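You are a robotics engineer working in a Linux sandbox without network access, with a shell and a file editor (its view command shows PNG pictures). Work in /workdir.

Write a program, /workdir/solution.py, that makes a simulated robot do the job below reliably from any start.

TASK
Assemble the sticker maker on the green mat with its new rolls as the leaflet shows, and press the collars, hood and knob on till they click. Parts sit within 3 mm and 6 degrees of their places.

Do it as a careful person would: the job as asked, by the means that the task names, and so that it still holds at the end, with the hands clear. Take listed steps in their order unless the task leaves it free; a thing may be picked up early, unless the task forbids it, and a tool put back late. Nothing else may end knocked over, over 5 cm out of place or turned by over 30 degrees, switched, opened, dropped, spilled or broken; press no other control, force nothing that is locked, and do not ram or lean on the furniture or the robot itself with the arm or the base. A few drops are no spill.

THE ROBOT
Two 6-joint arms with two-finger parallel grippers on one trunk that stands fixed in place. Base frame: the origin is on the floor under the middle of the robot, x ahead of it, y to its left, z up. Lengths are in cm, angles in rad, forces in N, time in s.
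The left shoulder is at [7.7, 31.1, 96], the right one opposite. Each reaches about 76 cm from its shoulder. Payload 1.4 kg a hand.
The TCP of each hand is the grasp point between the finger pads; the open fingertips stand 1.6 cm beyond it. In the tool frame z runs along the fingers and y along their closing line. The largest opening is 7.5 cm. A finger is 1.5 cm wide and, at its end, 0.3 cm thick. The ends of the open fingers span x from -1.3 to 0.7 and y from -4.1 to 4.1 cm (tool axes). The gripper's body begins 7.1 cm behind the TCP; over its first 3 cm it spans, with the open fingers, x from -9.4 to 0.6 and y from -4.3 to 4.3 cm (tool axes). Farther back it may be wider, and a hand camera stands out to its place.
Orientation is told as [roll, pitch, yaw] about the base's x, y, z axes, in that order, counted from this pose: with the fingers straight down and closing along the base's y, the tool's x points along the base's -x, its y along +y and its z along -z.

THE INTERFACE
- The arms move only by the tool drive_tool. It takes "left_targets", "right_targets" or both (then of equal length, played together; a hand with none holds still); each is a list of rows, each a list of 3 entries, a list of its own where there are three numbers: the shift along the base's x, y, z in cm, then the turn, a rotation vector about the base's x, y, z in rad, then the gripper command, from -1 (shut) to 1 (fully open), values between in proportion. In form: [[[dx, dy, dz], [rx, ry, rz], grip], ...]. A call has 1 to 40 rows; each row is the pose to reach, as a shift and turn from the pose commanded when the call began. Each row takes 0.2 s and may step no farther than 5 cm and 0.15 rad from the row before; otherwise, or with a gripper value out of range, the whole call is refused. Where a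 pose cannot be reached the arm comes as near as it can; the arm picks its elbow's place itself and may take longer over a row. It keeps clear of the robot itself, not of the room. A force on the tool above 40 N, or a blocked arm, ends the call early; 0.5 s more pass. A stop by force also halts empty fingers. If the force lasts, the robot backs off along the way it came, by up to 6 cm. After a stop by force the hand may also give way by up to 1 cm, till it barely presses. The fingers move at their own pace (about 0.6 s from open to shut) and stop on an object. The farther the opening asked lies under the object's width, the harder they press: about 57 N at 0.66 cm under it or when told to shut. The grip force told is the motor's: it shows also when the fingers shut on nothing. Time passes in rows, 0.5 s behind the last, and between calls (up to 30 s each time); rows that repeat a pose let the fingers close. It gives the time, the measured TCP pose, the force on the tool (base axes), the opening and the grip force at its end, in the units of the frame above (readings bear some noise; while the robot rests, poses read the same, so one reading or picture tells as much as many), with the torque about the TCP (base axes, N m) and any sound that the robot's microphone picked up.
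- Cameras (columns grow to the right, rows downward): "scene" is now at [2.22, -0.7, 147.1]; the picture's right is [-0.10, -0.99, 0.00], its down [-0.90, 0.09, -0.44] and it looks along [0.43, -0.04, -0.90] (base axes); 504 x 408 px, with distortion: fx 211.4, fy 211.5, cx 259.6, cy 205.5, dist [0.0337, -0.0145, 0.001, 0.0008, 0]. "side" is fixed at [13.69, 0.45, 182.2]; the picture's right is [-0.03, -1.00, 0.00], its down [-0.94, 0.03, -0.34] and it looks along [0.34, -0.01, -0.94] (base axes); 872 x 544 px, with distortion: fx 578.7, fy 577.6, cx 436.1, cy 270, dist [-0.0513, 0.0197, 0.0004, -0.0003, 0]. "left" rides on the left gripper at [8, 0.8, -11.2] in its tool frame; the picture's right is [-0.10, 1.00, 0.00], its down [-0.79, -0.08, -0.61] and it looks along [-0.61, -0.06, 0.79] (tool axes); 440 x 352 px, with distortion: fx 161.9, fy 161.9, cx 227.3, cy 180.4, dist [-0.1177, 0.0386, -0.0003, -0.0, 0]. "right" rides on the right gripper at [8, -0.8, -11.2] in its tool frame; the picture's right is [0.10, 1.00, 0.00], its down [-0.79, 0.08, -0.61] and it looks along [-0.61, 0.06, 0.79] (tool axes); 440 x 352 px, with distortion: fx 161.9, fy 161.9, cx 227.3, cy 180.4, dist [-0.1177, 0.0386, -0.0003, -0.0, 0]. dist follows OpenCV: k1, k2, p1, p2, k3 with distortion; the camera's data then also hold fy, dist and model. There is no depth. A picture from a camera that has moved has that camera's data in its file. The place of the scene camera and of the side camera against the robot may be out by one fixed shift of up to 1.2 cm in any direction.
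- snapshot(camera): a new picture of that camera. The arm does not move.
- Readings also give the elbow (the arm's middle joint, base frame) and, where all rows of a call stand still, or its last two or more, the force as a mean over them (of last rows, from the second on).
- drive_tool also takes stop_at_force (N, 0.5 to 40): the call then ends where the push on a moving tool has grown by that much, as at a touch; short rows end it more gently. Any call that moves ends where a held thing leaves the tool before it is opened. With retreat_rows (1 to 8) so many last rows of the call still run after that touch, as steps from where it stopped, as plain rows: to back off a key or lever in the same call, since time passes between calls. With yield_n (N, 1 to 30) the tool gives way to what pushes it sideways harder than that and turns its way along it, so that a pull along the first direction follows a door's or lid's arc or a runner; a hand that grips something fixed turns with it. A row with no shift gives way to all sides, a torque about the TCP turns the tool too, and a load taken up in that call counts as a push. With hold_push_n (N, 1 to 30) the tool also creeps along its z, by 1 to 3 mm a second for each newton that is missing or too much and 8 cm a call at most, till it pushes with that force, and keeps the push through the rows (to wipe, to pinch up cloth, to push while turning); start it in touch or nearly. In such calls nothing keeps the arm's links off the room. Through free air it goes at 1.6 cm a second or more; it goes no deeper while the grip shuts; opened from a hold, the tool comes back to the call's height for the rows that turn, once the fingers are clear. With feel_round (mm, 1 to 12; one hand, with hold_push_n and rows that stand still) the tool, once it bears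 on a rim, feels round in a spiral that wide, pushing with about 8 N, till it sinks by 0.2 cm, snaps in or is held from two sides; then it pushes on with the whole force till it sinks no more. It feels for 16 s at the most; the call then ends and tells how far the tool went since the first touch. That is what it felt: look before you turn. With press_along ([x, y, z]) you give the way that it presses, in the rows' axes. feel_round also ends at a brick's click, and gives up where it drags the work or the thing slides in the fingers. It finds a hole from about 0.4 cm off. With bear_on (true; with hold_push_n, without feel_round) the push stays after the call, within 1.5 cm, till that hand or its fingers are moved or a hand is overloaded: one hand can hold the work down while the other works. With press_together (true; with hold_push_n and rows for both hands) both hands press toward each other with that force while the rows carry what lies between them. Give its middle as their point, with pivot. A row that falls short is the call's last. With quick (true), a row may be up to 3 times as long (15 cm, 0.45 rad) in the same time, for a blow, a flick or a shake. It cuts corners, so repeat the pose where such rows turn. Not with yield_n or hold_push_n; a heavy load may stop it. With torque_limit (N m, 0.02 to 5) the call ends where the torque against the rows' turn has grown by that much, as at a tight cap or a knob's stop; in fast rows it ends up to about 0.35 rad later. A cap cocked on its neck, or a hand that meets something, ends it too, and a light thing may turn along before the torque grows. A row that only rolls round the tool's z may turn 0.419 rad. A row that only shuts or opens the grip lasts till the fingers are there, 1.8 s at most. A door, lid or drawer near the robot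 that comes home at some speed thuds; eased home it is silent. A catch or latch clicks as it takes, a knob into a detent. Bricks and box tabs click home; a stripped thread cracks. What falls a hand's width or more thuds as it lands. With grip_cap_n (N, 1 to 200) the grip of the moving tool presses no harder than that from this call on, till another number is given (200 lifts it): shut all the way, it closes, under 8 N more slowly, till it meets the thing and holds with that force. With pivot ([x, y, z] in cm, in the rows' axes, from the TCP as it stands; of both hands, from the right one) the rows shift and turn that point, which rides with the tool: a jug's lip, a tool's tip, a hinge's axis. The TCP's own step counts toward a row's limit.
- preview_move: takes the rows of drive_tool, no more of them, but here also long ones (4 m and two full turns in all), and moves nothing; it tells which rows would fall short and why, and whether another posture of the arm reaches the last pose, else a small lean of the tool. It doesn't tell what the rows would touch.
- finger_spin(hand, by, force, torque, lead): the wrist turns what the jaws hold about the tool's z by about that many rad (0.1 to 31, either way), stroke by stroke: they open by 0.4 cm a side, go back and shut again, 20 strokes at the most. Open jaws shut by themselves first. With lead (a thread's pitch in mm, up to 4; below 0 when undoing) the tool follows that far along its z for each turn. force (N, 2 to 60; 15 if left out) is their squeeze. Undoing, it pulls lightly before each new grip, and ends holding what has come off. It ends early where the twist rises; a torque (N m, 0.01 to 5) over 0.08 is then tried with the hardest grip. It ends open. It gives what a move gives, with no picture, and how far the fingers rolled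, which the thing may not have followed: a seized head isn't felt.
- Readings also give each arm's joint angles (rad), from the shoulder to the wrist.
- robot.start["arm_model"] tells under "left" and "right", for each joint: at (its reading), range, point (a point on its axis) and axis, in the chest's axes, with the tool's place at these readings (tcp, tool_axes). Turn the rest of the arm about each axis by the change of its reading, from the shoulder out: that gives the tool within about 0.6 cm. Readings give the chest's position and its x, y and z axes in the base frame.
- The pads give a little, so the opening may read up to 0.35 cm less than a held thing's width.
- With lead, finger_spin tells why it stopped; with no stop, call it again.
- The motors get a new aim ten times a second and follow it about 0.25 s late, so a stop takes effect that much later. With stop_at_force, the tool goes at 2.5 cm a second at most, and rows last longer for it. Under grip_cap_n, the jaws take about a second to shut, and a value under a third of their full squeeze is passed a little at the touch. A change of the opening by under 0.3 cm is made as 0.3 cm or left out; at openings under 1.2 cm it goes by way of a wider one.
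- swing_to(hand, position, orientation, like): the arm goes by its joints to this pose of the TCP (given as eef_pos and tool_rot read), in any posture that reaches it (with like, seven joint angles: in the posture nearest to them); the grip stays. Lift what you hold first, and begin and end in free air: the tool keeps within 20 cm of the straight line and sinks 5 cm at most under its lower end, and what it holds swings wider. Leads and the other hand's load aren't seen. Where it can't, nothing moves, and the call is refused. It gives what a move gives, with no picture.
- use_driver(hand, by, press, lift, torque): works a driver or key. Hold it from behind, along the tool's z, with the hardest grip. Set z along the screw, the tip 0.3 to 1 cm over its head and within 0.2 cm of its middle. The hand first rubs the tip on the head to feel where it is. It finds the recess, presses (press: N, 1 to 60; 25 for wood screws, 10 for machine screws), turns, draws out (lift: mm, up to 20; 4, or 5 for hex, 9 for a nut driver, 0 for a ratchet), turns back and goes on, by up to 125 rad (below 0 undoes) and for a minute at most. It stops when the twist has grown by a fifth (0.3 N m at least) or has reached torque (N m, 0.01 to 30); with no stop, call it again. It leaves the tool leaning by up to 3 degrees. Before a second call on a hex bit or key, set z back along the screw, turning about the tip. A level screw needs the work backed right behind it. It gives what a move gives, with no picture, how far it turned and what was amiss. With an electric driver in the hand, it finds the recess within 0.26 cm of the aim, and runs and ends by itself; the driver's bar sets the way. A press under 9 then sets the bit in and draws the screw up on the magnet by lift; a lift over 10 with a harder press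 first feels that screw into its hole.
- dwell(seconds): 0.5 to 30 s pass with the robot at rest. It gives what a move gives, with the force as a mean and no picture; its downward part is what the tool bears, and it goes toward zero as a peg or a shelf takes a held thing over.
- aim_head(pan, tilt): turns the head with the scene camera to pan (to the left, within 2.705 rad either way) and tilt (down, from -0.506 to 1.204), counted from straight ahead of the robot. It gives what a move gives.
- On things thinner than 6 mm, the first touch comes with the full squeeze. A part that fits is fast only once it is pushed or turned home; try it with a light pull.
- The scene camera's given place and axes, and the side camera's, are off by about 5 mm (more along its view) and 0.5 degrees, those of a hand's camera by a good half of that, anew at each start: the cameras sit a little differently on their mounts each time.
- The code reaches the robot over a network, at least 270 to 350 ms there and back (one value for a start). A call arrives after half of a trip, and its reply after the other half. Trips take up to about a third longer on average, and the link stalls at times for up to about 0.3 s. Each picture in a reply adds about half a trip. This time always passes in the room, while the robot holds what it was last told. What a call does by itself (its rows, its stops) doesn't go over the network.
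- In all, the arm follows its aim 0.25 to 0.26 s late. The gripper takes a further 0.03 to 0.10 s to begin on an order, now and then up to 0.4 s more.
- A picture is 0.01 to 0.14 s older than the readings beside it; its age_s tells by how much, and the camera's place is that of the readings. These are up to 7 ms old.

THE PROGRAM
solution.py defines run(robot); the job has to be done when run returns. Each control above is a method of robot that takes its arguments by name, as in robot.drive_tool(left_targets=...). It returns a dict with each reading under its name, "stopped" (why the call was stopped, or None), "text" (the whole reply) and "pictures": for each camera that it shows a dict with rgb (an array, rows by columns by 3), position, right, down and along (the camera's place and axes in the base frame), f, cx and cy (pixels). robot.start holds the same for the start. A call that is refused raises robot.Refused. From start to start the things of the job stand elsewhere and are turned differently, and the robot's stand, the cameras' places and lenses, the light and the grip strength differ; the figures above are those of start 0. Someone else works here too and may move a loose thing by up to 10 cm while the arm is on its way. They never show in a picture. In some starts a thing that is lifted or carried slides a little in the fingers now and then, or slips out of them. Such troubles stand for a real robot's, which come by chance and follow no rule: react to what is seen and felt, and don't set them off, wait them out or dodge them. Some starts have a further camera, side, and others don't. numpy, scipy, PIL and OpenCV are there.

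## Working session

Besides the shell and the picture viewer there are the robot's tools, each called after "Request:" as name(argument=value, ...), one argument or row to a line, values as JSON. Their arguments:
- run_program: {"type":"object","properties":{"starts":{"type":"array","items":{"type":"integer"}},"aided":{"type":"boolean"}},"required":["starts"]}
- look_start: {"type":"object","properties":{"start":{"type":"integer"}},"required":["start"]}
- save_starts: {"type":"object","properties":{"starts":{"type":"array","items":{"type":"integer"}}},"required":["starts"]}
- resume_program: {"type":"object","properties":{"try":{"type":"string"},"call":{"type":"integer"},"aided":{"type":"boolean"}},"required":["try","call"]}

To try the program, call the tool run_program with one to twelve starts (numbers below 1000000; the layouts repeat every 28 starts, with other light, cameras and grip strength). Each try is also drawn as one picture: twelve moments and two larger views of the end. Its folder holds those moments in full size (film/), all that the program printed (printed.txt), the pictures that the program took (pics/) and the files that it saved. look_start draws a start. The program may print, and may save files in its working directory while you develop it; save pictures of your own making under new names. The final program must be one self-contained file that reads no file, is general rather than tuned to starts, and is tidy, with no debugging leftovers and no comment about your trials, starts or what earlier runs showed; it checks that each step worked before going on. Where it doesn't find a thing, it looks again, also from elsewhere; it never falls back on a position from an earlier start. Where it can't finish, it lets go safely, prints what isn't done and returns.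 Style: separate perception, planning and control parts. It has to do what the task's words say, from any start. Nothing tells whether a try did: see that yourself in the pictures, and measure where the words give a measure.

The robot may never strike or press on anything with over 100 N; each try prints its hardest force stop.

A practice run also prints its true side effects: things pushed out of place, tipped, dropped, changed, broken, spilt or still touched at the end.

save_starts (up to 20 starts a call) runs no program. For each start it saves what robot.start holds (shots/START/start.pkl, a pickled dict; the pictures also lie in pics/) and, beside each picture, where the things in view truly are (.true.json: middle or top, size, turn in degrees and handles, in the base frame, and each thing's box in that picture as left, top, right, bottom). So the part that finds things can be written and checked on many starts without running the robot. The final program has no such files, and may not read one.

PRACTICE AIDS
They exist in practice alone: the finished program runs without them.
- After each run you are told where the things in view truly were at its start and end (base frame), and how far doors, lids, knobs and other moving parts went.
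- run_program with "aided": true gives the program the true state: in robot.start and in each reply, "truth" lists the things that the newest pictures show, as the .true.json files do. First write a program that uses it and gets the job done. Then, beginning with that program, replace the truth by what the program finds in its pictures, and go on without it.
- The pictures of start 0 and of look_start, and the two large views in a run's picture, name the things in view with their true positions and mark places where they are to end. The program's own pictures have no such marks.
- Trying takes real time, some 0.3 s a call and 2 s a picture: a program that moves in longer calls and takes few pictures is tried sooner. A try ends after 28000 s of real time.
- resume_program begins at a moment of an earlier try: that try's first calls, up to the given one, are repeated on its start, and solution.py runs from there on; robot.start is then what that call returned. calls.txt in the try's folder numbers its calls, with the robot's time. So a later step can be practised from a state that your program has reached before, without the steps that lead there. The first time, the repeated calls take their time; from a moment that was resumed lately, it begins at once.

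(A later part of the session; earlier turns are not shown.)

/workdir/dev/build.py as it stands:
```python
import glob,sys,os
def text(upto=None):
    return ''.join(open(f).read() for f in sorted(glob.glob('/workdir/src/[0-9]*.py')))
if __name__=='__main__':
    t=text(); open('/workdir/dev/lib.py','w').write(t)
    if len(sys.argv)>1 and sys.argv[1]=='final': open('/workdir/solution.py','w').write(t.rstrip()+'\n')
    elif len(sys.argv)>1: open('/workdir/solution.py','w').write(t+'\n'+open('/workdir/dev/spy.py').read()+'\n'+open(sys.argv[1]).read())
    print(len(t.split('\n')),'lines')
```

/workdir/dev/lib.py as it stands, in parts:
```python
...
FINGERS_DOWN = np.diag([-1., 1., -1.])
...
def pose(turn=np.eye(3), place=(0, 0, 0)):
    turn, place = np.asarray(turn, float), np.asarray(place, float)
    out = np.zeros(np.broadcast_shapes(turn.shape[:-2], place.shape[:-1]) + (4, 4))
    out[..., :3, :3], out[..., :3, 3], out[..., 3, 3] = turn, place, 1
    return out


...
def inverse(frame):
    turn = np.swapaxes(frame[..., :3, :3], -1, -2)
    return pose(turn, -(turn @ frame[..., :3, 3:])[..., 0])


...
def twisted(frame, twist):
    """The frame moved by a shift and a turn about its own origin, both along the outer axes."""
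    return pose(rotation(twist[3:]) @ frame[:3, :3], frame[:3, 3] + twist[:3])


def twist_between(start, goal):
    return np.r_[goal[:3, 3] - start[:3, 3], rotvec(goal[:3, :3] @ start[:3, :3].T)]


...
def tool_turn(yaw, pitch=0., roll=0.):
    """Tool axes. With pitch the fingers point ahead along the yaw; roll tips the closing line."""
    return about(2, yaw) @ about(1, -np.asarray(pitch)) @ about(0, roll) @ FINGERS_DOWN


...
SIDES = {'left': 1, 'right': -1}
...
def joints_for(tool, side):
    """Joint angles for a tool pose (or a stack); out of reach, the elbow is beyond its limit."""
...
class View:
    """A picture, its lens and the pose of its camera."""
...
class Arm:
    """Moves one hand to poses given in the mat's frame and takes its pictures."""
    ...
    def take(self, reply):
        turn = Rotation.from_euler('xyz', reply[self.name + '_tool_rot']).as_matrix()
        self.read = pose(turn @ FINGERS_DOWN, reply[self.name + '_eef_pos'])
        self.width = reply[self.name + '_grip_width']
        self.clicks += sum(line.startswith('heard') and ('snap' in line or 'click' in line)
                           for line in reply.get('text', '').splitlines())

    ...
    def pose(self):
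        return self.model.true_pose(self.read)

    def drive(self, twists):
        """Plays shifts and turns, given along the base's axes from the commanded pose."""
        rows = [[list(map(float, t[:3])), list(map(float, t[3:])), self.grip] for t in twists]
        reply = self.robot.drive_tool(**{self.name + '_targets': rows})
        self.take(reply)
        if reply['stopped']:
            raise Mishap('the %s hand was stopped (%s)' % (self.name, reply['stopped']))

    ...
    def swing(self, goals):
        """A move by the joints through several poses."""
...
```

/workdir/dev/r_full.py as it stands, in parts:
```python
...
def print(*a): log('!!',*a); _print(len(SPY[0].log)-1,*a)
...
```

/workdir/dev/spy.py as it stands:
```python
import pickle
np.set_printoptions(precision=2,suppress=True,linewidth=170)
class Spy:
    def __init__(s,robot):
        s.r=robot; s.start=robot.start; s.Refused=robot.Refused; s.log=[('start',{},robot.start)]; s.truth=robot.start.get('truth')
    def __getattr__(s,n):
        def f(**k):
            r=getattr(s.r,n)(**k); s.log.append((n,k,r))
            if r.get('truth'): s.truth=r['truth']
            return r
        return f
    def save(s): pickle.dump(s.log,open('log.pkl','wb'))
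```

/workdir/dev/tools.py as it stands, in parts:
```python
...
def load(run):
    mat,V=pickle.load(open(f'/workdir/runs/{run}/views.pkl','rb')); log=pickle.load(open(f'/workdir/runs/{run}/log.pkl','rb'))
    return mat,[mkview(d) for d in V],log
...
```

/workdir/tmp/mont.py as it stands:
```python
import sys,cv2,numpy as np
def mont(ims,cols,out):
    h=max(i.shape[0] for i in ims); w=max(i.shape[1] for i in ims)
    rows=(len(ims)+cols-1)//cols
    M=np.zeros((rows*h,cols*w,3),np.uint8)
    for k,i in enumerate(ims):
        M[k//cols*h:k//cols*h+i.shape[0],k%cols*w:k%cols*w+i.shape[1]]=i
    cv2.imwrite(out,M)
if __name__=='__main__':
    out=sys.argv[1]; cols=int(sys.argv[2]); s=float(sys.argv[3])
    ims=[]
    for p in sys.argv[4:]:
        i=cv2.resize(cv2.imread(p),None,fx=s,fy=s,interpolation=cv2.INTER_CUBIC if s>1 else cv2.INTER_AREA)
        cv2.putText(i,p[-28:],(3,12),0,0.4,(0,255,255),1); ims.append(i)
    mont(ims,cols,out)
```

```bash
cd /workdir/dev; python build.py >/dev/null; cat > t20.py <<'E'
from tools import *
import sys
run=sys.argv[1]; name=sys.argv[2]; side=SIDES[name]
log=pickle.load(open(f'/workdir/runs/{run}/log.pkl','rb'))
def rd(r): return pose(Rotation.from_euler('xyz',r[name+'_tool_rot']).as_matrix()@FINGERS_DOWN,r[name+'_eef_pos'])
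cmd=rd(log[0][2]); out=[]; prevq=joints_for(cmd,side); prevc=prevq
for i,(n,k,r) in enumerate(log):
    if n=='drive_tool' and name+'_targets' in k:
        row=k[name+'_targets'][-1]; cmd=twisted(cmd,np.r_[row[0],row[1]])
        if r['stopped']: cmd=rd(r)
        q=joints_for(rd(r),side); c=joints_for(cmd,side)
        out.append((i,c-q,q-prevq,c-prevc,q,r[name+'_wrist_force'],'reach' in r['text'],len(k[name+'_targets'])))
        prevq=q; prevc=c
pickle.dump(out,open('/tmp/o.pkl','wb'))
a,b=int(sys.argv[3]),int(sys.argv[4])
for i,e,dq,dc,q,f,re,n in out:
    if a<=i<=b: print('%4d n%2d'%(i,n),'e',' '.join('%6.1f'%x for x in e*1e3),' dq',' '.join('%6.1f'%x for x in dq*1e3),f,'R' if re else '')
E
python t20.py 018_start11 left 30 112; python - <<'E'
import pickle
log=pickle.load(open('/workdir/runs/018_start11/log.pkl','rb'))
print(log[53][2]['text']); print(log[53][2].keys())
E
```

```text
  34 n 8 e   -2.0    5.7   14.3  -17.7    0.2    0.9  dq  629.4  576.6 -136.4 -537.0   -8.8  666.2 [0.3, 0.7, 1.5] 
  36 n 1 e    4.5    7.9    7.0  -12.4    7.5    1.1  dq   -6.0   21.0   38.7  -59.4    2.8   -3.0 [-1.2, -0.4, 0.6] 
  38 n 1 e    2.4    6.7    6.2   -7.9    7.0    2.1  dq    2.4   29.3    7.5  -39.3    5.8   -4.6 [0.1, -0.3, -0.1] 
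  39 n 1 e    0.2    7.2    1.4   -7.7    4.7    4.4  dq    3.1   22.1   18.1  -34.1    2.6    0.1 [0.9, -0.3, -0.3] 
  40 n 1 e    1.3    6.6   -2.7    0.0    3.7    4.2  dq   -3.4    0.6   -0.0   -7.7   -1.3    2.6 [0.1, -0.3, 0.3] 
  42 n 1 e    0.8    6.5   -3.4    0.9    3.7    4.6  dq    0.6    0.1    0.7   -0.9   -0.0   -0.4 [-1.3, 0.4, 1.5] 
  44 n 2 e    1.2   -5.5   -8.3   11.8    4.1    5.0  dq   -0.4  -39.4  -22.7   68.1   -0.4   -0.4 [-0.6, -1.0, -0.7] 
  46 n10 e   -2.4    3.2   -8.5    5.1    0.1    4.7  dq  588.3  353.5 -835.1  472.1    0.6   36.1 [3.7, -2.7, 0.0] 
  48 n 1 e    0.3    4.3   -7.6    4.4   -0.5    3.6  dq   -0.4    2.5    9.5  -18.4   -3.2    1.6 [-1.3, 0.8, 0.7] 
  50 n 1 e    1.1    9.1  -13.6    5.5   -1.7    2.3  dq    1.1    4.3   32.4  -30.9   -2.5    1.1 [3.1, -1.1, 0.4] 
  51 n 1 e    1.3   10.1  -15.4    7.4   -1.8    1.1  dq   -1.0    4.7   -7.3    2.6   -0.1   -1.0 [-1.1, 0.8, -0.1] 
  53 n 1 e    2.3   11.5  -17.1    9.9   -3.8   -0.3  dq    0.6    0.7   -0.1   -0.6    0.1    0.6 [-1.8, 0.6, 0.7] 
  54 n 3 e    1.4   13.2   -4.2   -0.8   -5.3   -1.1  dq    0.8    7.0   17.5  -28.4    1.5    0.8 [-0.2, 0.9, 1.5] 
  55 n12 e    2.0    6.4   -6.2    3.1   -3.4    2.4  dq   -0.6    8.5    6.8  -10.4   -1.8   -3.5 [-1.0, 0.8, -1.0] 
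  56 n 5 e    1.4    7.4    0.2   -6.3   -3.3    1.8  dq    0.6   30.5   49.8  -78.2   -0.2    0.6 [0.4, -0.3, 0.4] 
  57 n 4 e    0.7   29.8    3.3   -7.7   -0.5    0.7  dq    0.7    0.6    7.0   -7.6    0.1    0.7 [-0.2, 1.2, 4.2] 
  58 n 4 e    1.3    2.1    4.7   -9.3   -2.0    0.7  dq   -0.6    4.7  -11.5   10.7   -1.4    0.4 [-2.4, 1.1, 0.1] 
  60 n 1 e    3.4    2.7    3.5   -4.7   -2.4    0.8  dq   -2.1   -0.6    1.2   -4.6    0.4   -0.1 [1.4, -0.9, -0.7] 
  61 n 3 e    0.2  -17.7    9.8   -1.8   -3.1   -1.3  dq    2.9  -27.6 -115.8  154.5    1.0    2.0 [-2.2, 1.9, -1.0] 
  63 n11 e   -2.6    2.1    5.8   -5.1   -1.9   -3.8  dq -807.3 -691.0 1166.2 -493.6   -1.2 -127.0 [0.8, 0.6, 1.4] 
  65 n 1 e   -1.6  -13.7   -2.6    3.1   -2.3   -4.8  dq   -0.9   -4.7   -9.9   30.5    0.4    1.1 [0.4, 0.7, 0.4] 
  66 n 6 e    1.2    1.9   -3.7    7.5   -2.7   -6.8  dq   97.2  -36.9 -201.3  308.5   -2.3 -504.9 [1.4, 0.5, -0.6] 
  68 n 6 e   -1.8    5.5   -7.8   12.6    2.6    4.5  dq  -82.8   56.8  -59.7   10.7   -1.6  599.3 [-1.0, -0.4, -0.7] 
  70 n 6 e   -2.3   -4.8    1.5    0.9   -0.9    2.8  dq -105.9   -9.8   21.6    4.8    1.0  608.9 [2.4, 0.2, 0.6] 
  72 n10 e    6.2    5.6    5.1   -6.9   -5.5   -3.3  dq  380.8 -116.3  417.6 -402.1   -3.2 -741.8 [0.0, 0.2, 0.9] 
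  74 n 1 e    5.2    7.8   -0.7   -4.4   -4.2    1.0  dq   18.3   35.9   24.4  -52.1    0.1   -4.7 [-0.1, -0.2, 1.0] 
  76 n 1 e    3.4    9.0   -2.8   -4.2   -2.6    3.2  dq    1.4   31.3   16.6  -47.9    0.1    1.4 [-1.2, 0.5, 1.0] 
  77 n 1 e   -2.3    6.9   -2.8   -1.5   -2.6    1.7  dq    3.3   42.7   11.1  -54.8    0.2    3.3 [-0.8, 0.2, 0.1] 
  78 n 1 e   -2.3    4.2   -3.9   -0.2   -0.9   -1.2  dq   -5.7    0.4    1.6    1.1   -1.7    1.3 [-0.5, -0.2, 1.6] 
  80 n 1 e   -3.7    0.8   -4.1    0.4    0.1   -4.0  dq   -4.0   -2.1    0.8    1.3   -0.1   -2.0 [-0.7, -0.4, -1.1] 
  81 n 1 e   -2.6   -0.6   -2.7    0.4   -0.9   -4.9  dq   -1.1    1.3   -1.4    0.0    1.1    0.9 [-0.4, -0.3, -0.2] 
  83 n 2 e   -2.2  -10.6   -2.9    6.5   -2.1   -3.6  dq   -0.2  -59.4  -35.3   98.6    1.2   -1.2 [0.2, -1.0, -0.1] 
  85 n10 e   -1.0    8.5    0.2   -5.6    0.7    2.7  dq  500.0  588.2 -1160.2  565.0   48.0  675.2 [1.4, -1.3, 0.5] 
  87 n 1 e    1.5    8.1   -3.2   -3.1    0.4    3.8  dq   -2.6   20.8    7.5  -17.1   -1.4    4.8 [-2.8, 1.7, -0.2] 
  89 n 1 e    2.1    6.0    2.1   -8.0   -0.2    2.3  dq   -0.5    6.4   20.1  -27.0   -0.7    2.5 [-1.8, 0.7, 0.0] 
  90 n 1 e   -0.1    8.3   -9.4    0.8   -0.8   -0.3  dq    5.0   -1.9    9.1   -8.5   -0.2   -0.0 [-1.9, 1.1, 0.4] 
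  91 n 1 e   -1.4    9.3  -12.8    6.8   -2.8   -1.8  dq   -0.9    1.3   -8.1    2.9    1.5   -1.1 [-1.5, 0.1, 0.2] 
  92 n 1 e   -0.3    6.2   -9.2    8.5   -1.4   -3.1  dq   -2.3    4.0   -7.0    4.2   -3.4   -0.2 [-1.1, 0.2, 0.0] 
  94 n 1 e    0.8    0.4   -1.2    6.0    0.0   -2.2  dq   -1.0   -0.8    2.8    0.1   -0.5   -1.9 [1.2, 0.0, -0.6] 
  95 n 1 e    1.5   -2.2   -6.8    7.6    0.4   -3.3  dq    0.6   -1.4    8.8   -0.9    0.5    1.9 [0.5, -1.0, 0.3] 
  96 n 1 e    0.6   -5.1  -10.5    6.6   -0.8   -4.1  dq    1.7    0.5   -2.1    2.8    1.6   -0.3 [0.1, -0.6, -0.9] 
  97 n 3 e    0.6    3.3   -6.5    2.7   -0.9   -5.8  dq   -0.0    0.3   20.1  -28.9    0.1    1.7 [1.1, -0.2, 0.3] 
  98 n12 e    3.0    3.8   -2.5    2.7    0.3    2.7  dq   -2.3    1.5    0.6   -6.5   -1.3   -8.5 [-3.7, 2.3, -0.3] 
  99 n 1 e    1.2   -6.3   -9.2    5.6    1.5    1.4  dq    1.7   -0.9  -21.7   36.5   -1.2    1.2 [-0.2, 1.3, 0.2] 
 100 n 1 e    0.5   -5.4   -7.5    7.5    0.2    1.3  dq    0.4  -11.0  -27.1   25.0    2.4    4.9 [-0.4, 0.6, -0.8] 
 101 n 1 e   -0.2    1.6    0.1    0.3   -0.6    2.3  dq    0.0   -0.5   18.0  -20.3   -0.5   -1.1 [1.0, -0.6, 0.4] 
 102 n 1 e   -1.4   -2.1    6.7   -6.6   -1.9    3.3  dq    0.5   11.3    0.0    0.1    0.5   -0.1 [-0.5, 0.8, -0.5] 
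 104 n 3 e   -0.2    7.4   -3.8   -0.6   -1.8    2.7  dq   -1.2    2.3   39.4  -46.7   -0.1    0.6 [0.6, -0.8, -0.3] 
 105 n12 e    0.2    6.0  -10.3   10.0    3.6    1.1  dq   -0.4    3.5   10.9  -17.0   -5.4    1.5 [-1.7, 1.6, -0.1] 
 106 n 5 e    1.2    7.5    4.2   -8.8    3.1    1.0  dq   -1.0   32.7   36.0  -65.9    0.5    0.1 [0.7, -0.3, -0.7] 
 107 n 4 e   -1.3   23.3    9.3   -9.1    7.6   -0.9  dq    2.5    6.4    5.0   -7.1    4.4    1.6 [-2.2, 1.4, 6.1] 
 108 n 4 e    2.9    7.5   -5.7    2.5    3.3    0.8  dq   -4.2   -6.4    4.9   -4.2   -4.6   -1.4 [3.0, -0.6, 1.1] 
 110 n 1 e   -0.3    7.2  -13.6    7.3    2.0   -0.6  dq    3.2    0.3    7.9   -4.8    1.4    1.4 [0.8, -0.3, 0.8] 
 111 n 3 e    0.1   -4.9   -8.8   13.4    0.5   -0.1  dq   -0.7  -42.8 -107.0  151.0    1.6   -0.7 [2.8, -1.3, -0.3] 
time_s: 93.2
left_eef_pos: [44.71, 3.51, 83.27]
left_tool_rot: [-0.025, -0.082, -0.48]
left_wrist_force: [-1.8, 0.6, 0.7]
left_ft_torque: [0.0, -0.02, 0.0]
left_grip_width: 1.9
left_finger_force: 50.1
left_joint angles: [0.585, 0.998, 0.0, 0.922, 1.138, 1.555, 0.105]
left_elbow: [26.2, 16.6, 110.29]
right_eef_pos: [24.05, -48.23, 98.35]
right_tool_rot: [-0.031, -0.035, 0.04]
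right_wrist_force: [0.6, 0.1, -0.2]
right_ft_torque: [0.02, 0.01, -0.04]
right_grip_width: 7.49
right_finger_force: 0.0
right_joint angles: [-0.677, 0.017, 0.0, 1.789, 1.288, 1.571, -0.717]
right_elbow: [7.87, -31.5, 122.4]
left joints allow a turn about the tool's z of: [2.094, -1.92]
chest position: [-0.0, 0.01, 96.01]
chest axes: [[1.0, 0.0, 0.0], [0.0, 1.0, 0.0], [0.0, 0.0, 1.0]]
head pan, tilt: [0.113, 1.087]
dict_keys(['stopped', 'text', 'time_s', 'left_eef_pos', 'left_tool_rot', 'left_wrist_force', 'left_ft_torque', 'left_grip_width', 'left_finger_force', 'left_joint angles', 'left_elbow', 'right_eef_pos', 'right_tool_rot', 'right_wrist_force', 'right_ft_torque', 'right_grip_width', 'right_finger_force', 'right_joint angles', 'right_elbow', "left joints allow a turn about the tool's z of", 'chest position', 'chest axes', 'head pan, tilt', 'truth', 'pictures'])
```

```bash
cd /workdir/dev; cat > t21.py <<'E'
from tools import *
import sys
run=sys.argv[1]; name=sys.argv[2]; side=SIDES[name]
log=pickle.load(open(f'/workdir/runs/{run}/log.pkl','rb'))
def rd(r): return pose(Rotation.from_euler('xyz',r[name+'_tool_rot']).as_matrix()@FINGERS_DOWN,r[name+'_eef_pos'])
mount=inverse(rd(log[0][2]))@View(log[0][2]['pictures'][name]).told
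cmd=rd(log[0][2]); prevq=joints_for(cmd,side); prevc=prevq; t0=0
a,b=int(sys.argv[3]),int(sys.argv[4])
for i,(n,k,r) in enumerate(log):
    if n=='drive_tool' and name+'_targets' in k:
        row=k[name+'_targets'][-1]; cmd=twisted(cmd,np.r_[row[0],row[1]])
        if r['stopped']: cmd=rd(r)
        P=rd(r); tag='n%2d'%len(k[name+'_targets'])
    elif n=='snapshot' and k['camera']==name: P=View(r['pictures'][name]).told@inverse(mount); tag='pic'
    else: continue
    q=joints_for(P,side); c=joints_for(cmd,side); t=r.get('time_s',np.nan)
    if a<=i<=b: print('%4d %s %6.1f'%(i,tag,t),'e',' '.join('%5.1f'%x for x in (c-q)*1e3),' dc',' '.join('%6.1f'%x for x in (c-prevc)*1e3),' dq',' '.join('%6.1f'%x for x in (q-prevq)*1e3))
    prevq=q; prevc=c
E
python t21.py 018_start11 left 84 106; python t21.py 018_start11 left 352 400
```

```text
  84 pic    nan e  -2.7 -11.0  -2.2   7.4  -1.5  -4.4  dc    0.0    0.0    0.0    0.0    0.0    0.0  dq    0.5    0.4   -0.7   -0.9   -0.6    0.8
  85 n10  139.8 e  -1.0   8.5   0.2  -5.6   0.7   2.7  dc  501.2  607.3 -1157.1  552.9   50.8  681.5  dq  499.5  587.7 -1159.5  565.9   48.6  674.4
  86 pic    nan e  -1.1   6.2   3.1  -6.6   1.7   3.4  dc    0.0    0.0    0.0    0.0    0.0    0.0  dq    0.1    2.3   -3.0    1.0   -1.0   -0.7
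  87 n 1  141.7 e   1.5   8.1  -3.2  -3.1   0.4   3.8  dc   -0.1   20.3    4.1  -14.7   -1.8    6.0  dq   -2.8   18.5   10.5  -18.1   -0.4    5.5
  88 pic    nan e  -0.7   5.2   5.1  -8.6   0.6   4.9  dc    0.0    0.0    0.0    0.0    0.0    0.0  dq    2.2    2.9   -8.4    5.4   -0.2   -1.1
  89 n 1  143.4 e   2.1   6.0   2.1  -8.0  -0.2   2.3  dc    0.1    4.3   25.4  -31.9   -1.2    1.0  dq   -2.7    3.5   28.5  -32.5   -0.4    3.6
  90 n 1  144.5 e  -0.1   8.3  -9.4   0.8  -0.8  -0.3  dc    2.8    0.4   -2.4    0.3   -0.8   -2.6  dq    5.0   -1.9    9.1   -8.5   -0.2   -0.0
  91 n 1  145.6 e  -1.4   9.3 -12.8   6.8  -2.8  -1.8  dc   -2.2    2.3  -11.5    8.8   -0.6   -2.6  dq   -0.9    1.3   -8.1    2.9    1.5   -1.1
  92 n 1  146.7 e  -0.3   6.2  -9.2   8.5  -1.4  -3.1  dc   -1.3    1.0   -3.4    5.9   -2.0   -1.5  dq   -2.3    4.0   -7.0    4.2   -3.4   -0.2
  93 pic    nan e  -0.6   4.3  -4.4   5.2  -0.8  -3.0  dc    0.0    0.0    0.0    0.0    0.0    0.0  dq    0.3    1.9   -4.8    3.2   -0.7   -0.0
  94 n 1  148.4 e   0.8   0.4  -1.2   6.0   0.0  -2.2  dc    0.1   -6.6   10.9   -2.4    1.0   -1.1  dq   -1.3   -2.7    7.7   -3.1    0.2   -1.9
  95 n 1  149.5 e   1.5  -2.2  -6.8   7.6   0.4  -3.3  dc    1.4   -3.9    3.1    0.8    0.8    0.8  dq    0.6   -1.4    8.8   -0.9    0.5    1.9
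  96 n 1  150.6 e   0.6  -5.1 -10.5   6.6  -0.8  -4.1  dc    0.8   -2.4   -5.8    1.7    0.4   -1.1  dq    1.7    0.5   -2.1    2.8    1.6   -0.3
  97 n 3  152.0 e   0.6   3.3  -6.5   2.7  -0.9  -5.8  dc    0.0    8.7   24.1  -32.8    0.0    0.0  dq   -0.0    0.3   20.1  -28.9    0.1    1.7
  98 n12  155.3 e   3.0   3.8  -2.5   2.7   0.3   2.7  dc    0.0    1.9    4.6   -6.5    0.0    0.0  dq   -2.3    1.5    0.6   -6.5   -1.3   -8.5
  99 n 1  156.4 e   1.2  -6.3  -9.2   5.6   1.5   1.4  dc   -0.1  -11.0  -28.4   39.3   -0.0   -0.1  dq    1.7   -0.9  -21.7   36.5   -1.2    1.2
 100 n 1  157.5 e   0.5  -5.4  -7.5   7.5   0.2   1.3  dc   -0.3  -10.0  -25.4   26.9    1.1    4.8  dq    0.4  -11.0  -27.1   25.0    2.4    4.9
 101 n 1  158.6 e  -0.2   1.6   0.1   0.3  -0.6   2.3  dc   -0.7    6.5   25.6  -27.5   -1.3   -0.1  dq    0.0   -0.5   18.0  -20.3   -0.5   -1.1
 102 n 1  159.7 e  -1.4  -2.1   6.7  -6.6  -1.9   3.3  dc   -0.7    7.6    6.6   -6.8   -0.8    1.0  dq    0.5   11.3    0.0    0.1    0.5   -0.1
 103 pic    nan e  -0.6  -2.9   8.5  -7.1  -0.6   2.9  dc    0.0    0.0    0.0    0.0    0.0    0.0  dq   -0.8    0.8   -1.8    0.5   -1.3    0.4
 104 n 3  161.9 e  -0.2   7.4  -3.8  -0.6  -1.8   2.7  dc    0.0   11.8   28.9  -40.7    0.0    0.0  dq   -0.4    1.5   41.2  -47.1    1.2    0.2
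 105 n12  165.1 e   0.2   6.0 -10.3  10.0   3.6   1.1  dc    0.0    2.1    4.3   -6.4    0.0    0.0  dq   -0.4    3.5   10.9  -17.0   -5.4    1.5
 106 n 5  167.0 e   1.2   7.5   4.2  -8.8   3.1   1.0  dc    0.0   34.2   50.5  -84.7    0.0    0.0  dq   -1.0   32.7   36.0  -65.9    0.5    0.1
 352 pic    nan e   4.5   6.8 -17.5   8.7  -6.0  -0.8  dc    0.0    0.0    0.0    0.0    0.0    0.0  dq   -1.2    4.8   -5.7    2.5   -0.8   -1.5
 353 n 1  494.1 e   1.5   9.4 -14.7   5.7  -7.3  -3.8  dc    0.0   18.0   -1.7   -8.6   -9.5   -4.4  dq    3.0   15.4   -4.5   -5.6   -8.1   -1.5
 354 pic    nan e   3.8   6.9  -7.7   1.6  -6.3  -3.9  dc    0.0    0.0    0.0    0.0    0.0    0.0  dq   -2.2    2.5   -7.1    4.1   -1.1    0.1
 355 n 1  495.9 e   4.3   8.4 -13.0   1.4  -0.9  -1.8  dc   -0.2    1.2   42.0  -39.7    0.0   -2.8  dq   -0.8   -0.3   47.3  -39.5   -5.3   -4.9
 356 n 1  497.0 e   1.0   5.1  -4.2  -2.2  -3.1  -1.6  dc    0.5    1.6   -5.5   -0.1    5.4    2.0  dq    3.8    4.9  -14.3    3.4    7.5    1.7
 357 n 1  498.0 e   1.1   1.9  -6.3   0.9  -3.9   0.0  dc   -3.3   -3.4    9.0   -3.7   -2.2    0.3  dq   -3.3   -0.3   11.0   -6.7   -1.4   -1.3
 358 n 1  499.1 e   0.0  -3.8  -1.6  -0.2   0.1   0.5  dc    0.1   -3.1   -2.2    3.1   -0.8    1.6  dq    1.2    2.6   -6.9    4.2   -4.7    1.1
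 359 pic    nan e   3.4  -3.7  -0.8  -0.5   0.3   1.8  dc    0.0    0.0    0.0    0.0    0.0    0.0  dq   -3.3   -0.0   -0.8    0.3   -0.3   -1.3
 360 n 1  500.8 e   1.9  -5.7  -6.5   4.5   0.3   2.9  dc    0.7   -7.2    7.9   -2.7    4.0    1.3  dq    2.2   -5.3   13.6   -7.7    4.0    0.2
 361 n 1  501.9 e   2.1  -1.6 -15.7   9.0   2.7   1.7  dc   -1.4   -1.8   -6.0    5.1   -0.0    1.1  dq   -1.6   -5.9    3.2    0.6   -2.4    2.3
 362 n 1  503.0 e   2.0  -1.9 -18.4   7.4   3.6   2.2  dc    0.1    4.1   -9.1    4.5    2.3   -1.2  dq    0.2    4.4   -6.4    6.0    1.5   -1.7
 363 n 3  504.5 e   1.3  -0.6   2.8  -6.9   3.3   1.5  dc    0.0    1.4   23.3  -24.8    0.0    0.0  dq    0.7    0.2    2.2  -10.4    0.3    0.6
 364 n12  507.7 e   2.3   8.3  -9.1   7.0   3.6   3.5  dc    0.0    0.7    6.7   -7.3    0.0    0.0  dq   -1.0   -8.3   18.6  -21.2   -0.3   -2.0
 365 n 1  508.8 e   1.7  -0.8  -1.6   1.6   3.3   2.0  dc   -0.1   -2.8  -42.3   45.1   -0.0   -0.1  dq    0.5    6.3  -49.8   50.5    0.3    1.4
 366 n 1  510.0 e   1.1   1.5 -12.7  10.8   0.9   1.9  dc   -0.3   -0.1   -4.4   11.9    0.6    0.3  dq    0.4   -2.3    6.7    2.7    3.0    0.4
 367 n 1  511.1 e   1.1   2.6   2.5  -5.2  -0.3   2.5  dc   -0.6    3.2   20.8  -23.6   -2.4   -0.0  dq   -0.7    2.1    5.6   -7.7   -1.2   -0.6
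 368 n 1  512.1 e   0.9   4.4   5.3  -5.5  -0.6   3.0  dc    0.0    1.8   14.0  -15.4   -1.2    0.6  dq    0.1   -0.1   11.2  -15.1   -0.9    0.1
 369 n 1  513.3 e   3.1  -9.9  17.1  -9.5   1.7   0.9  dc   -0.1    1.8    2.9   -0.4   -0.3    0.5  dq   -2.3   16.2   -8.9    3.6   -2.5    2.6
 370 n 1  514.3 e   0.8 -20.1  19.4  -8.3  -0.5   1.1  dc    2.2  -14.2   11.5   -3.8    2.3   -2.1  dq    4.6   -4.0    9.2   -5.0    4.4   -2.3
 371 pic    nan e   1.1 -22.1  20.8  -8.0   1.4   0.6  dc    0.0    0.0    0.0    0.0    0.0    0.0  dq   -0.3    2.1   -1.4   -0.3   -1.9    0.5
 372 n 1  516.1 e   4.5 -19.0  11.2  -5.1   2.3   0.0  dc    0.3  -13.6    5.0    0.6    1.3    0.4  dq   -3.1  -16.7   14.6   -2.4    0.3    1.0
 373 n 1  517.1 e   3.5  -8.4  -8.1   5.1   2.8  -1.9  dc    3.4    2.7   -8.5    2.4    0.9   -0.6  dq    4.4   -8.0   10.8   -7.8    0.4    1.3
 374 n 1  518.4 e   2.0  -7.6  10.5  -3.9   2.0  -0.2  dc   -1.0   10.7  -19.4   10.3    0.4   -1.9  dq    0.4    9.9  -38.0   19.3    1.2   -3.5
 375 n 3  519.9 e   2.6  -0.5  15.1 -15.5   3.6  -1.6  dc    0.0    3.8   43.4  -47.2    0.0    0.0  dq   -0.6   -3.3   38.9  -35.6   -1.6    1.4
 376 n12  523.1 e   0.5  14.8  -6.1  13.3  -0.8  -1.6  dc    0.0    0.9    6.2   -7.1    0.0    0.0  dq    2.1  -14.4   27.3  -35.9    4.4    0.0
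 377 n 1  524.2 e   0.7   0.4   0.2   3.4  -1.0  -3.4  dc   -0.1   -4.6  -38.8   43.5   -0.0   -0.1  dq   -0.3    9.7  -45.1   53.3    0.1    1.8
 378 n 1  525.3 e   0.4   3.0 -12.8  10.4  -1.2  -4.7  dc   -2.7    7.2  -33.1   41.4   -3.7   -1.5  dq   -2.4    4.7  -20.1   34.4   -3.5   -0.3
 379 n 1  526.4 e  -0.4   3.2   5.6  -9.8  -2.6  -6.4  dc   -0.3    3.6   18.5  -25.6   -0.2   -1.2  dq    0.5    3.4    0.0   -5.4    1.2    0.5
 380 n 1  527.6 e  -1.9   3.5  -5.7   0.5  -6.8  -2.9  dc   -0.8    0.9   17.2  -19.6   -1.4   -1.7  dq    0.8    0.6   28.5  -30.0    2.7   -5.1
 381 n 1  528.7 e  -1.8   1.8 -15.5   9.3  -6.7   1.1  dc   -1.5    0.0  -10.8   10.0   -4.1    3.4  dq   -1.7    1.7   -1.0    1.2   -4.2   -0.6
 382 n 1  529.8 e  -2.6  -2.7  -6.7   4.5  -8.1  -0.6  dc    0.1   -1.5  -10.2    9.0    0.1    4.0  dq    0.9    3.0  -19.0   13.9    1.5    5.7
 383 pic    nan e  -1.0  -3.8  -2.6   3.7  -7.5   0.7  dc    0.0    0.0    0.0    0.0    0.0    0.0  dq   -1.7    1.1   -4.1    0.8   -0.6   -1.3
 384 n 1  531.6 e  -3.9  -1.8  -8.5   6.4 -11.7  -2.1  dc   -2.2   -2.4    8.2   -2.9   -2.4   -0.5  dq    0.7   -4.3   14.1   -5.5    1.8    2.3
 385 n 1  532.7 e  -2.4  -0.8 -15.4   8.1  -4.0  -1.6  dc   -2.9    2.2   -6.3    2.8   -4.2   -2.8  dq   -4.4    1.1    0.7    1.1  -11.9   -3.3
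 386 n 1  533.8 e   0.0   2.8 -11.5   9.3   1.2  -2.2  dc    1.5    1.0   -7.0    1.7    7.7    0.4  dq   -0.9   -2.6  -10.9    0.5    2.5    1.0
 387 n 3  535.3 e   0.2   4.8   6.0  -9.2   1.2  -1.9  dc    0.0    2.7   36.0  -38.7    0.0    0.0  dq   -0.2    0.7   18.6  -20.3   -0.0   -0.2
 388 n12  538.6 e   3.6   9.2   4.1   4.2   5.9   1.3  dc    0.0    0.8    6.4   -7.2    0.0    0.0  dq   -3.3   -3.6    8.3  -20.6   -4.6   -3.3
 389 n 1  539.6 e   2.3   4.6  -6.8   7.7   5.7   0.0  dc   -0.1   -3.9  -40.2   44.1   -0.0   -0.1  dq    1.3    0.7  -29.3   40.6    0.2    1.3
 390 n 1  540.8 e   2.6  -6.5   4.9  -2.2   3.6   1.4  dc    4.7    4.4  -24.6   34.0    9.7    1.7  dq    4.3   15.5  -36.2   43.9   11.7    0.4
 391 n 1  541.9 e   3.5   0.7 -13.0   6.0   2.9   4.1  dc    0.4   -9.9   42.9  -42.5   -2.0    1.4  dq   -0.4  -17.1   60.8  -50.7   -1.2   -1.4
 392 n 1  543.0 e   3.0   6.9 -23.7  12.1   0.8   5.6  dc    0.8    7.4  -18.3    8.4   -0.7    2.7  dq    1.3    1.2   -7.7    2.4    1.4    1.2
 393 pic    nan e   3.3   3.8 -16.4   8.2   1.6   6.0  dc    0.0    0.0    0.0    0.0    0.0    0.0  dq   -0.3    3.1   -7.2    3.9   -0.8   -0.3
 394 n 1  544.8 e   3.5   6.1 -10.3   7.2   0.1   7.6  dc    3.0    2.6   -2.2    1.3   -0.5    2.4  dq    2.8    0.3   -8.4    2.3    1.0    0.8
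 395 n 1  545.8 e   3.4   2.0  -2.3   4.1  -2.2   2.1  dc    0.2    2.2    6.4   -1.1   -1.6    1.6  dq    0.3    6.4   -1.5    2.0    0.7    7.1
 396 n 1  546.9 e   4.8  -1.5   4.9   1.0   3.2   2.9  dc   -0.1   -4.1    7.8   -3.0   -2.2   -5.5  dq   -1.5   -0.7    0.6    0.1   -7.6   -6.3
 397 n 3  548.3 e   2.4  -1.5   6.0  -7.1   2.7   0.5  dc    0.0    2.6   25.5  -28.1    0.0    0.0  dq    2.4    2.6   24.3  -20.0    0.5    2.4
 398 n12  551.6 e   2.1   2.8   4.7  -4.1  -1.7  -0.7  dc    0.0    0.9    6.2   -7.1    0.0    0.0  dq    0.3   -3.4    7.5  -10.1    4.4    1.2
 399 n 4  553.3 e   2.1   5.2  32.9 -36.7  -1.9  -1.7  dc    0.0   15.3   58.3  -73.6    0.0    0.0  dq    0.1   12.8   30.2  -41.0    0.2    1.1
 400 n 4  554.9 e   0.7  37.4  29.5 -17.5  -1.2   0.3  dc    0.0   27.5    8.8    9.7    2.1   -0.5  dq    1.4   -4.7   12.2   -9.5    1.4   -2.6
```

```bash
cd /workdir/dev; cat > r_sys.py <<'E'
def run(robot):
    robot=Spy(robot); arm=Arm(robot,'left'); f=open('log.txt','w')
    goal=pose(tool_turn(-.5,.2),[48,6,92])
    arm.swing([goal]); cmd=[None]
    robot.dwell(seconds=2)
    def go(rows,tag):
        arm.drive(rows); f.write('%s\n'%tag)
    def rest(n):
        for _ in range(n): arm.take(robot.dwell(seconds=.5))
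    rng=np.random.default_rng(0)
    for d in ([0,0,-1],[0,0,1],[1,0,0],[-1,0,0],[0,.3,0],[0,0,-.3],[.2,0,0]):
        go([np.r_[d,0,0,0]],'step'); rest(5)
    for d in ([0,0,-1],[0,0,1],[1,0,0],[-1,0,0]):
        go([np.r_[d,0,0,0]]*8,'step+hold'); rest(3)
    for d in ([0,0,-1],[0,0,1],[1,0,0],[-1,0,0]):
        go([np.r_[d,0,0,0]*(k+1)/10 for k in range(10)],'ramp'); rest(4)
    for d in ([0,0,-1],[0,0,1]):
        go([np.r_[d,0,0,0]],'step')
        for _ in range(4): go([np.zeros(6)],'zero')
    robot.save()
E
python build.py r_sys.py
```

```text
1891 lines
```

Request:
run_program(
  starts=[11,7],
  aided=true,
)

```text
start 11: the program ran to its end; ended at 130 s after 90 calls; force stops 0; side effects: none; picture: runs/019_start11/film.png
truly, at the start (base frame, cm): sticker maker base middle [43.7, 4.6, 77.8], turned -90.0 degrees; adhesive roll middle [55.9, 31.1, 76.8], turned -30.0 degrees; pinch roller middle [35.0, 36.5, 76.8], turned 179.0 degrees; backing paper roll middle [24.7, 33.4, 76.8], turned 93.0 degrees; pinch roller middle [42.8, 29.6, 76.8], turned 131.0 degrees; take-up spool middle [25.6, -8.1, 78.2], turned -14.0 degrees; exit guide middle [29.8, -1.5, 76.9], turned -90.0 degrees; retaining collar middle [32.3, 24.7, 75.4], turned 76.0 degrees; retaining collar middle [34.2, 18.4, 75.4], turned 119.0 degrees; clear hood middle [46.4, -17.5, 78.5], turned -90.0 degrees; winding knob middle [33.0, -7.4, 75.8], turned 52.0 degrees; green project board middle [40.2, 4.6, 74.9], turned -90.0 degrees
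truly, at the end (base frame, cm): sticker maker base middle [43.7, 4.6, 77.8], turned -90.0 degrees; adhesive roll middle [55.9, 31.1, 76.8], turned -30.0 degrees; pinch roller middle [35.0, 36.5, 76.8], turned 179.0 degrees; backing paper roll middle [24.7, 33.4, 76.8], turned 93.0 degrees; pinch roller middle [42.8, 29.6, 76.8], turned 131.0 degrees; take-up spool middle [25.6, -8.1, 78.2], turned -14.0 degrees; exit guide middle [29.8, -1.5, 76.9], turned -90.0 degrees; retaining collar middle [32.3, 24.7, 75.4], turned 76.0 degrees; retaining collar middle [34.2, 18.4, 75.4], turned 119.0 degrees; clear hood middle [46.4, -17.5, 78.5], turned -90.0 degrees; winding knob middle [33.0, -7.4, 75.8], turned 52.0 degrees; green project board middle [40.2, 4.6, 74.9], turned -90.0 degrees; sticker maker leaflet middle [72.2, 0.8, 87.3], turned -94.0 degrees

start 7: the program ran to its end; ended at 128 s after 90 calls; force stops 0; side effects: none; picture: runs/019_start7/film.png
truly, at the start (base frame, cm): sticker maker base middle [48.3, -1.5, 77.8], turned -89.0 degrees; adhesive roll middle [28.8, 22.8, 76.8], turned -123.0 degrees; pinch roller middle [36.0, 25.1, 76.8], turned -92.0 degrees; backing paper roll middle [55.1, 24.6, 76.8], turned -88.0 degrees; pinch roller middle [59.0, 6.6, 76.8], turned 175.0 degrees; take-up spool middle [29.4, 11.5, 78.2], turned 166.0 degrees; exit guide middle [34.5, -7.8, 76.9], turned -89.0 degrees; retaining collar middle [29.9, 5.9, 75.4], turned -78.0 degrees; retaining collar middle [58.1, 19.2, 75.4], turned 43.0 degrees; clear hood middle [52.2, -25.0, 78.5], turned 95.0 degrees; winding knob middle [33.9, -24.2, 75.8], turned -174.0 degrees; green project board middle [44.9, -1.6, 74.9], turned -89.0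 degrees
truly, at the end (base frame, cm): sticker maker base middle [48.3, -1.5, 77.8], turned -89.0 degrees; adhesive roll middle [28.8, 22.8, 76.8], turned -123.0 degrees; pinch roller middle [36.0, 25.1, 76.8], turned -92.0 degrees; backing paper roll middle [55.1, 24.6, 76.8], turned -88.0 degrees; pinch roller middle [59.0, 6.6, 76.8], turned 175.0 degrees; take-up spool middle [29.4, 11.5, 78.2], turned 166.0 degrees; exit guide middle [34.5, -7.8, 76.9], turned -89.0 degrees; retaining collar middle [29.9, 5.9, 75.4], turned -78.0 degrees; retaining collar middle [58.1, 19.2, 75.4], turned 43.0 degrees; clear hood middle [52.2, -25.0, 78.5], turned 95.0 degrees; winding knob middle [33.9, -24.2, 75.8], turned -174.0 degrees; green project board middle [44.9, -1.6, 74.9], turned -89.0 degrees; sticker maker leaflet middle [76.3, -7.7, 87.3], turned -81.0 degrees
```

```bash
cd /workdir/dev; cat > t22.py <<'E'
from tools import *
import sys
run=sys.argv[1]; name='left'; side=1
log=pickle.load(open(f'/workdir/runs/{run}/log.pkl','rb'))
def rd(r): return pose(Rotation.from_euler('xyz',r[name+'_tool_rot']).as_matrix()@FINGERS_DOWN,r[name+'_eef_pos'])
cmd=rd(log[0][2]); line=''
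for i,(n,k,r) in enumerate(log[1:],1):
    if n=='drive_tool':
        row=k[name+'_targets'][-1]; cmd=twisted(cmd,np.r_[row[0],row[1]])
        if np.any(row[0]) : print(line); line='%3d n%2d %s:'%(i,len(k[name+'_targets']),np.round(np.array(row[0])*10).astype(int))
    e=twist_between(cmd,rd(r))
    line+=' | %4.1f %4.1f %4.1f'%tuple(e[:3]*10)
print(line)
E
python t22.py 019_start11; python t22.py 019_start7
```

```text
  1 n 6 [ 160 -173  -80]: |  0.2 -0.6  3.2 |  0.3 -0.6  3.1
  3 n 1 [  0   0 -10]: | -0.5  1.5 -4.9 | -1.3  0.3 -4.7 | -1.3  0.3 -4.7 | -1.3  0.3 -4.6 | -1.3  0.3 -4.6 | -1.3  0.3 -4.6
  9 n 1 [ 0  0 10]: |  1.3 -0.2  0.1 |  1.3 -0.5  0.2 |  1.3 -0.5  0.2 |  1.3 -0.5  0.2 |  1.3 -0.5  0.2 |  1.3 -0.5  0.2
 15 n 1 [10  0  0]: |  0.6 -2.8  2.8 |  0.6 -2.2  2.4 |  0.6 -2.2  2.4 |  0.6 -2.2  2.3 |  0.7 -2.1  2.3 |  0.7 -2.1  2.3
 21 n 1 [-10   0   0]: |  1.1  1.1 -5.9 |  1.0  1.3 -6.3 |  1.0  1.3 -6.2 |  1.0  1.2 -6.2 |  1.0  1.2 -6.1 |  1.0  1.2 -6.1
 27 n 1 [0 3 0]: |  0.5  0.2 -2.8 |  0.4  0.2 -3.0 |  0.4  0.2 -3.0 |  0.4  0.2 -3.0 |  0.4  0.2 -2.9 |  0.4  0.2 -2.9
 33 n 1 [ 0  0 -3]: | -0.7  0.6 -3.4 | -0.9  0.5 -3.8 | -0.9  0.5 -3.8 | -0.9  0.5 -3.8 | -0.9  0.5 -3.8 | -0.9  0.5 -3.7
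 39 n 1 [2 0 0]: |  0.2 -0.1  1.0 | -0.1 -0.4  0.6 | -0.1 -0.4  0.6 | -0.1 -0.4  0.6 | -0.1 -0.4  0.5 | -0.1 -0.4  0.5
 45 n 8 [  0   0 -10]: | -0.8  0.3 -3.3 | -0.8  0.4 -3.2 | -0.8  0.4 -3.2 | -0.8  0.4 -3.2
 49 n 8 [ 0  0 10]: |  1.0 -0.2  1.3 |  1.1 -0.2  1.3 |  1.1 -0.2  1.3 |  1.1 -0.2  1.3
 53 n 8 [10  0  0]: |  1.1 -1.1  2.3 |  1.1 -1.1  2.2 |  1.1 -1.1  2.2 |  1.1 -1.0  2.2
 57 n 8 [-10   0   0]: | -0.3  2.8 -4.7 | -0.3  2.8 -4.6 | -0.3  2.8 -4.6 | -0.3  2.8 -4.6
 61 n10 [  0   0 -10]: | -0.9  1.8 -3.7 | -1.0  1.8 -3.9 | -1.0  1.8 -3.9 | -1.0  1.8 -3.8 | -1.0  1.8 -3.8
 66 n10 [ 0  0 10]: |  1.1  0.3  1.0 |  1.1  0.1  1.1 |  1.1  0.1  1.1 |  1.1  0.1  1.1 |  1.1  0.1  1.1
 71 n10 [10  0  0]: | -0.2 -1.1  1.5 | -0.2 -1.1  1.6 | -0.1 -1.1  1.6 | -0.1 -1.1  1.6 | -0.1 -1.0  1.6
 76 n10 [-10   0   0]: | -0.4  1.8 -3.9 | -0.4  1.8 -4.0 | -0.4  1.8 -4.0 | -0.5  1.8 -4.0 | -0.5  1.7 -3.9
 81 n 1 [  0   0 -10]: | -0.5  1.6 -3.2 | -0.6  1.6 -3.4 | -0.6  1.6 -3.4 | -0.6  1.6 -3.3 | -0.7  1.5 -3.3
 86 n 1 [ 0  0 10]: | -0.7  1.4 -3.8 | -0.7  1.3 -4.0 | -0.7  1.3 -4.0 | -0.7  1.3 -3.9 | -0.7  1.3 -3.9

  1 n 5 [166 -61 -50]: |  3.4 -5.9  2.5 |  3.3 -3.7  2.9
  3 n 1 [  0   0 -10]: |  0.1 -1.4 -7.1 | -0.1 -1.5 -7.3 | -0.1 -1.4 -7.3 | -0.1 -1.4 -7.3 | -0.2 -1.4 -7.2 | -0.2 -1.4 -7.2
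  9 n 1 [ 0  0 10]: |  2.0 -2.8  3.4 |  2.2 -2.7  3.5 |  2.2 -2.7  3.5 |  2.3 -2.7  3.5 |  2.3 -2.7  3.5 |  2.3 -2.7  3.5
 15 n 1 [10  0  0]: | 22.5 -14.1  5.8 | 29.1 -17.8 11.3 | 29.2 -17.8 11.4 | 29.3 -17.8 11.4 | 29.4 -17.8 11.4 | 29.5 -17.8 11.4
 21 n 1 [-10   0   0]: |  7.3 -3.1 -8.9 |  1.1  0.5 -15.3 |  1.1  0.5 -15.2 |  1.0  0.5 -15.1 |  1.0  0.5 -15.0 |  0.9  0.5 -14.9
 27 n 1 [0 3 0]: |  0.7  0.3 -0.3 |  0.2  0.0 -2.0 |  0.2  0.1 -2.0 |  0.2  0.1 -2.0 |  0.2  0.1 -2.0 |  0.2  0.1 -2.0
 33 n 1 [ 0  0 -3]: | -1.7  0.0 -3.3 | -1.3  0.0 -4.0 | -1.4  0.0 -4.0 | -1.4  0.0 -4.0 | -1.4  0.0 -3.9 | -1.4  0.0 -3.9
 39 n 1 [2 0 0]: | -1.1 -0.6 -0.3 | -1.0 -0.7 -0.2 | -1.0 -0.7 -0.2 | -1.0 -0.7 -0.1 | -1.0 -0.7 -0.1 | -0.9 -0.7 -0.1
 45 n 8 [  0   0 -10]: | -1.9 -0.4 -2.9 | -1.9 -0.3 -2.9 | -1.9 -0.3 -2.9 | -1.9 -0.3 -2.9
 49 n 8 [ 0  0 10]: | -0.3 -0.4  3.2 | -0.3 -0.4  3.2 | -0.3 -0.4  3.2 | -0.2 -0.4  3.2
 53 n 8 [10  0  0]: |  9.4 -7.0  1.3 |  9.5 -7.0  1.4 |  9.6 -7.1  1.5 |  9.7 -7.1  1.5
 57 n 8 [-10   0   0]: | -3.8  2.2 -9.4 | -3.9  2.2 -9.4 | -3.9  2.2 -9.3 | -4.0  2.1 -9.3
 61 n10 [  0   0 -10]: | -1.6  0.9 -3.2 | -1.4  1.3 -2.9 | -1.5  1.3 -2.8 | -1.5  1.3 -2.8 | -1.5  1.3 -2.8
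 66 n10 [ 0  0 10]: |  0.1  1.1  2.1 |  0.8  0.4  2.1 |  0.8  0.3  2.1 |  0.8  0.3  2.1 |  0.8  0.3  2.1
 71 n10 [10  0  0]: | 12.8 -9.2  2.7 | 12.9 -9.3  2.8 | 12.9 -9.3  2.9 | 13.0 -9.2  2.9 | 13.0 -9.2  3.0
 76 n10 [-10   0   0]: | -1.0  1.3 -4.3 | -1.0  1.3 -4.3 | -1.1  1.3 -4.3 | -1.1  1.3 -4.3 | -1.1  1.3 -4.3
 81 n 1 [  0   0 -10]: | -0.2  0.6 -5.6 | -0.2  0.6 -5.7 | -0.2  0.6 -5.7 | -0.3  0.6 -5.6 | -0.3  0.6 -5.6
 86 n 1 [ 0  0 10]: |  1.9 -1.1  2.3 |  2.3 -1.0  2.4 |  2.3 -1.0  2.4 |  2.3 -1.0  2.4 |  2.3 -1.1  2.4
```

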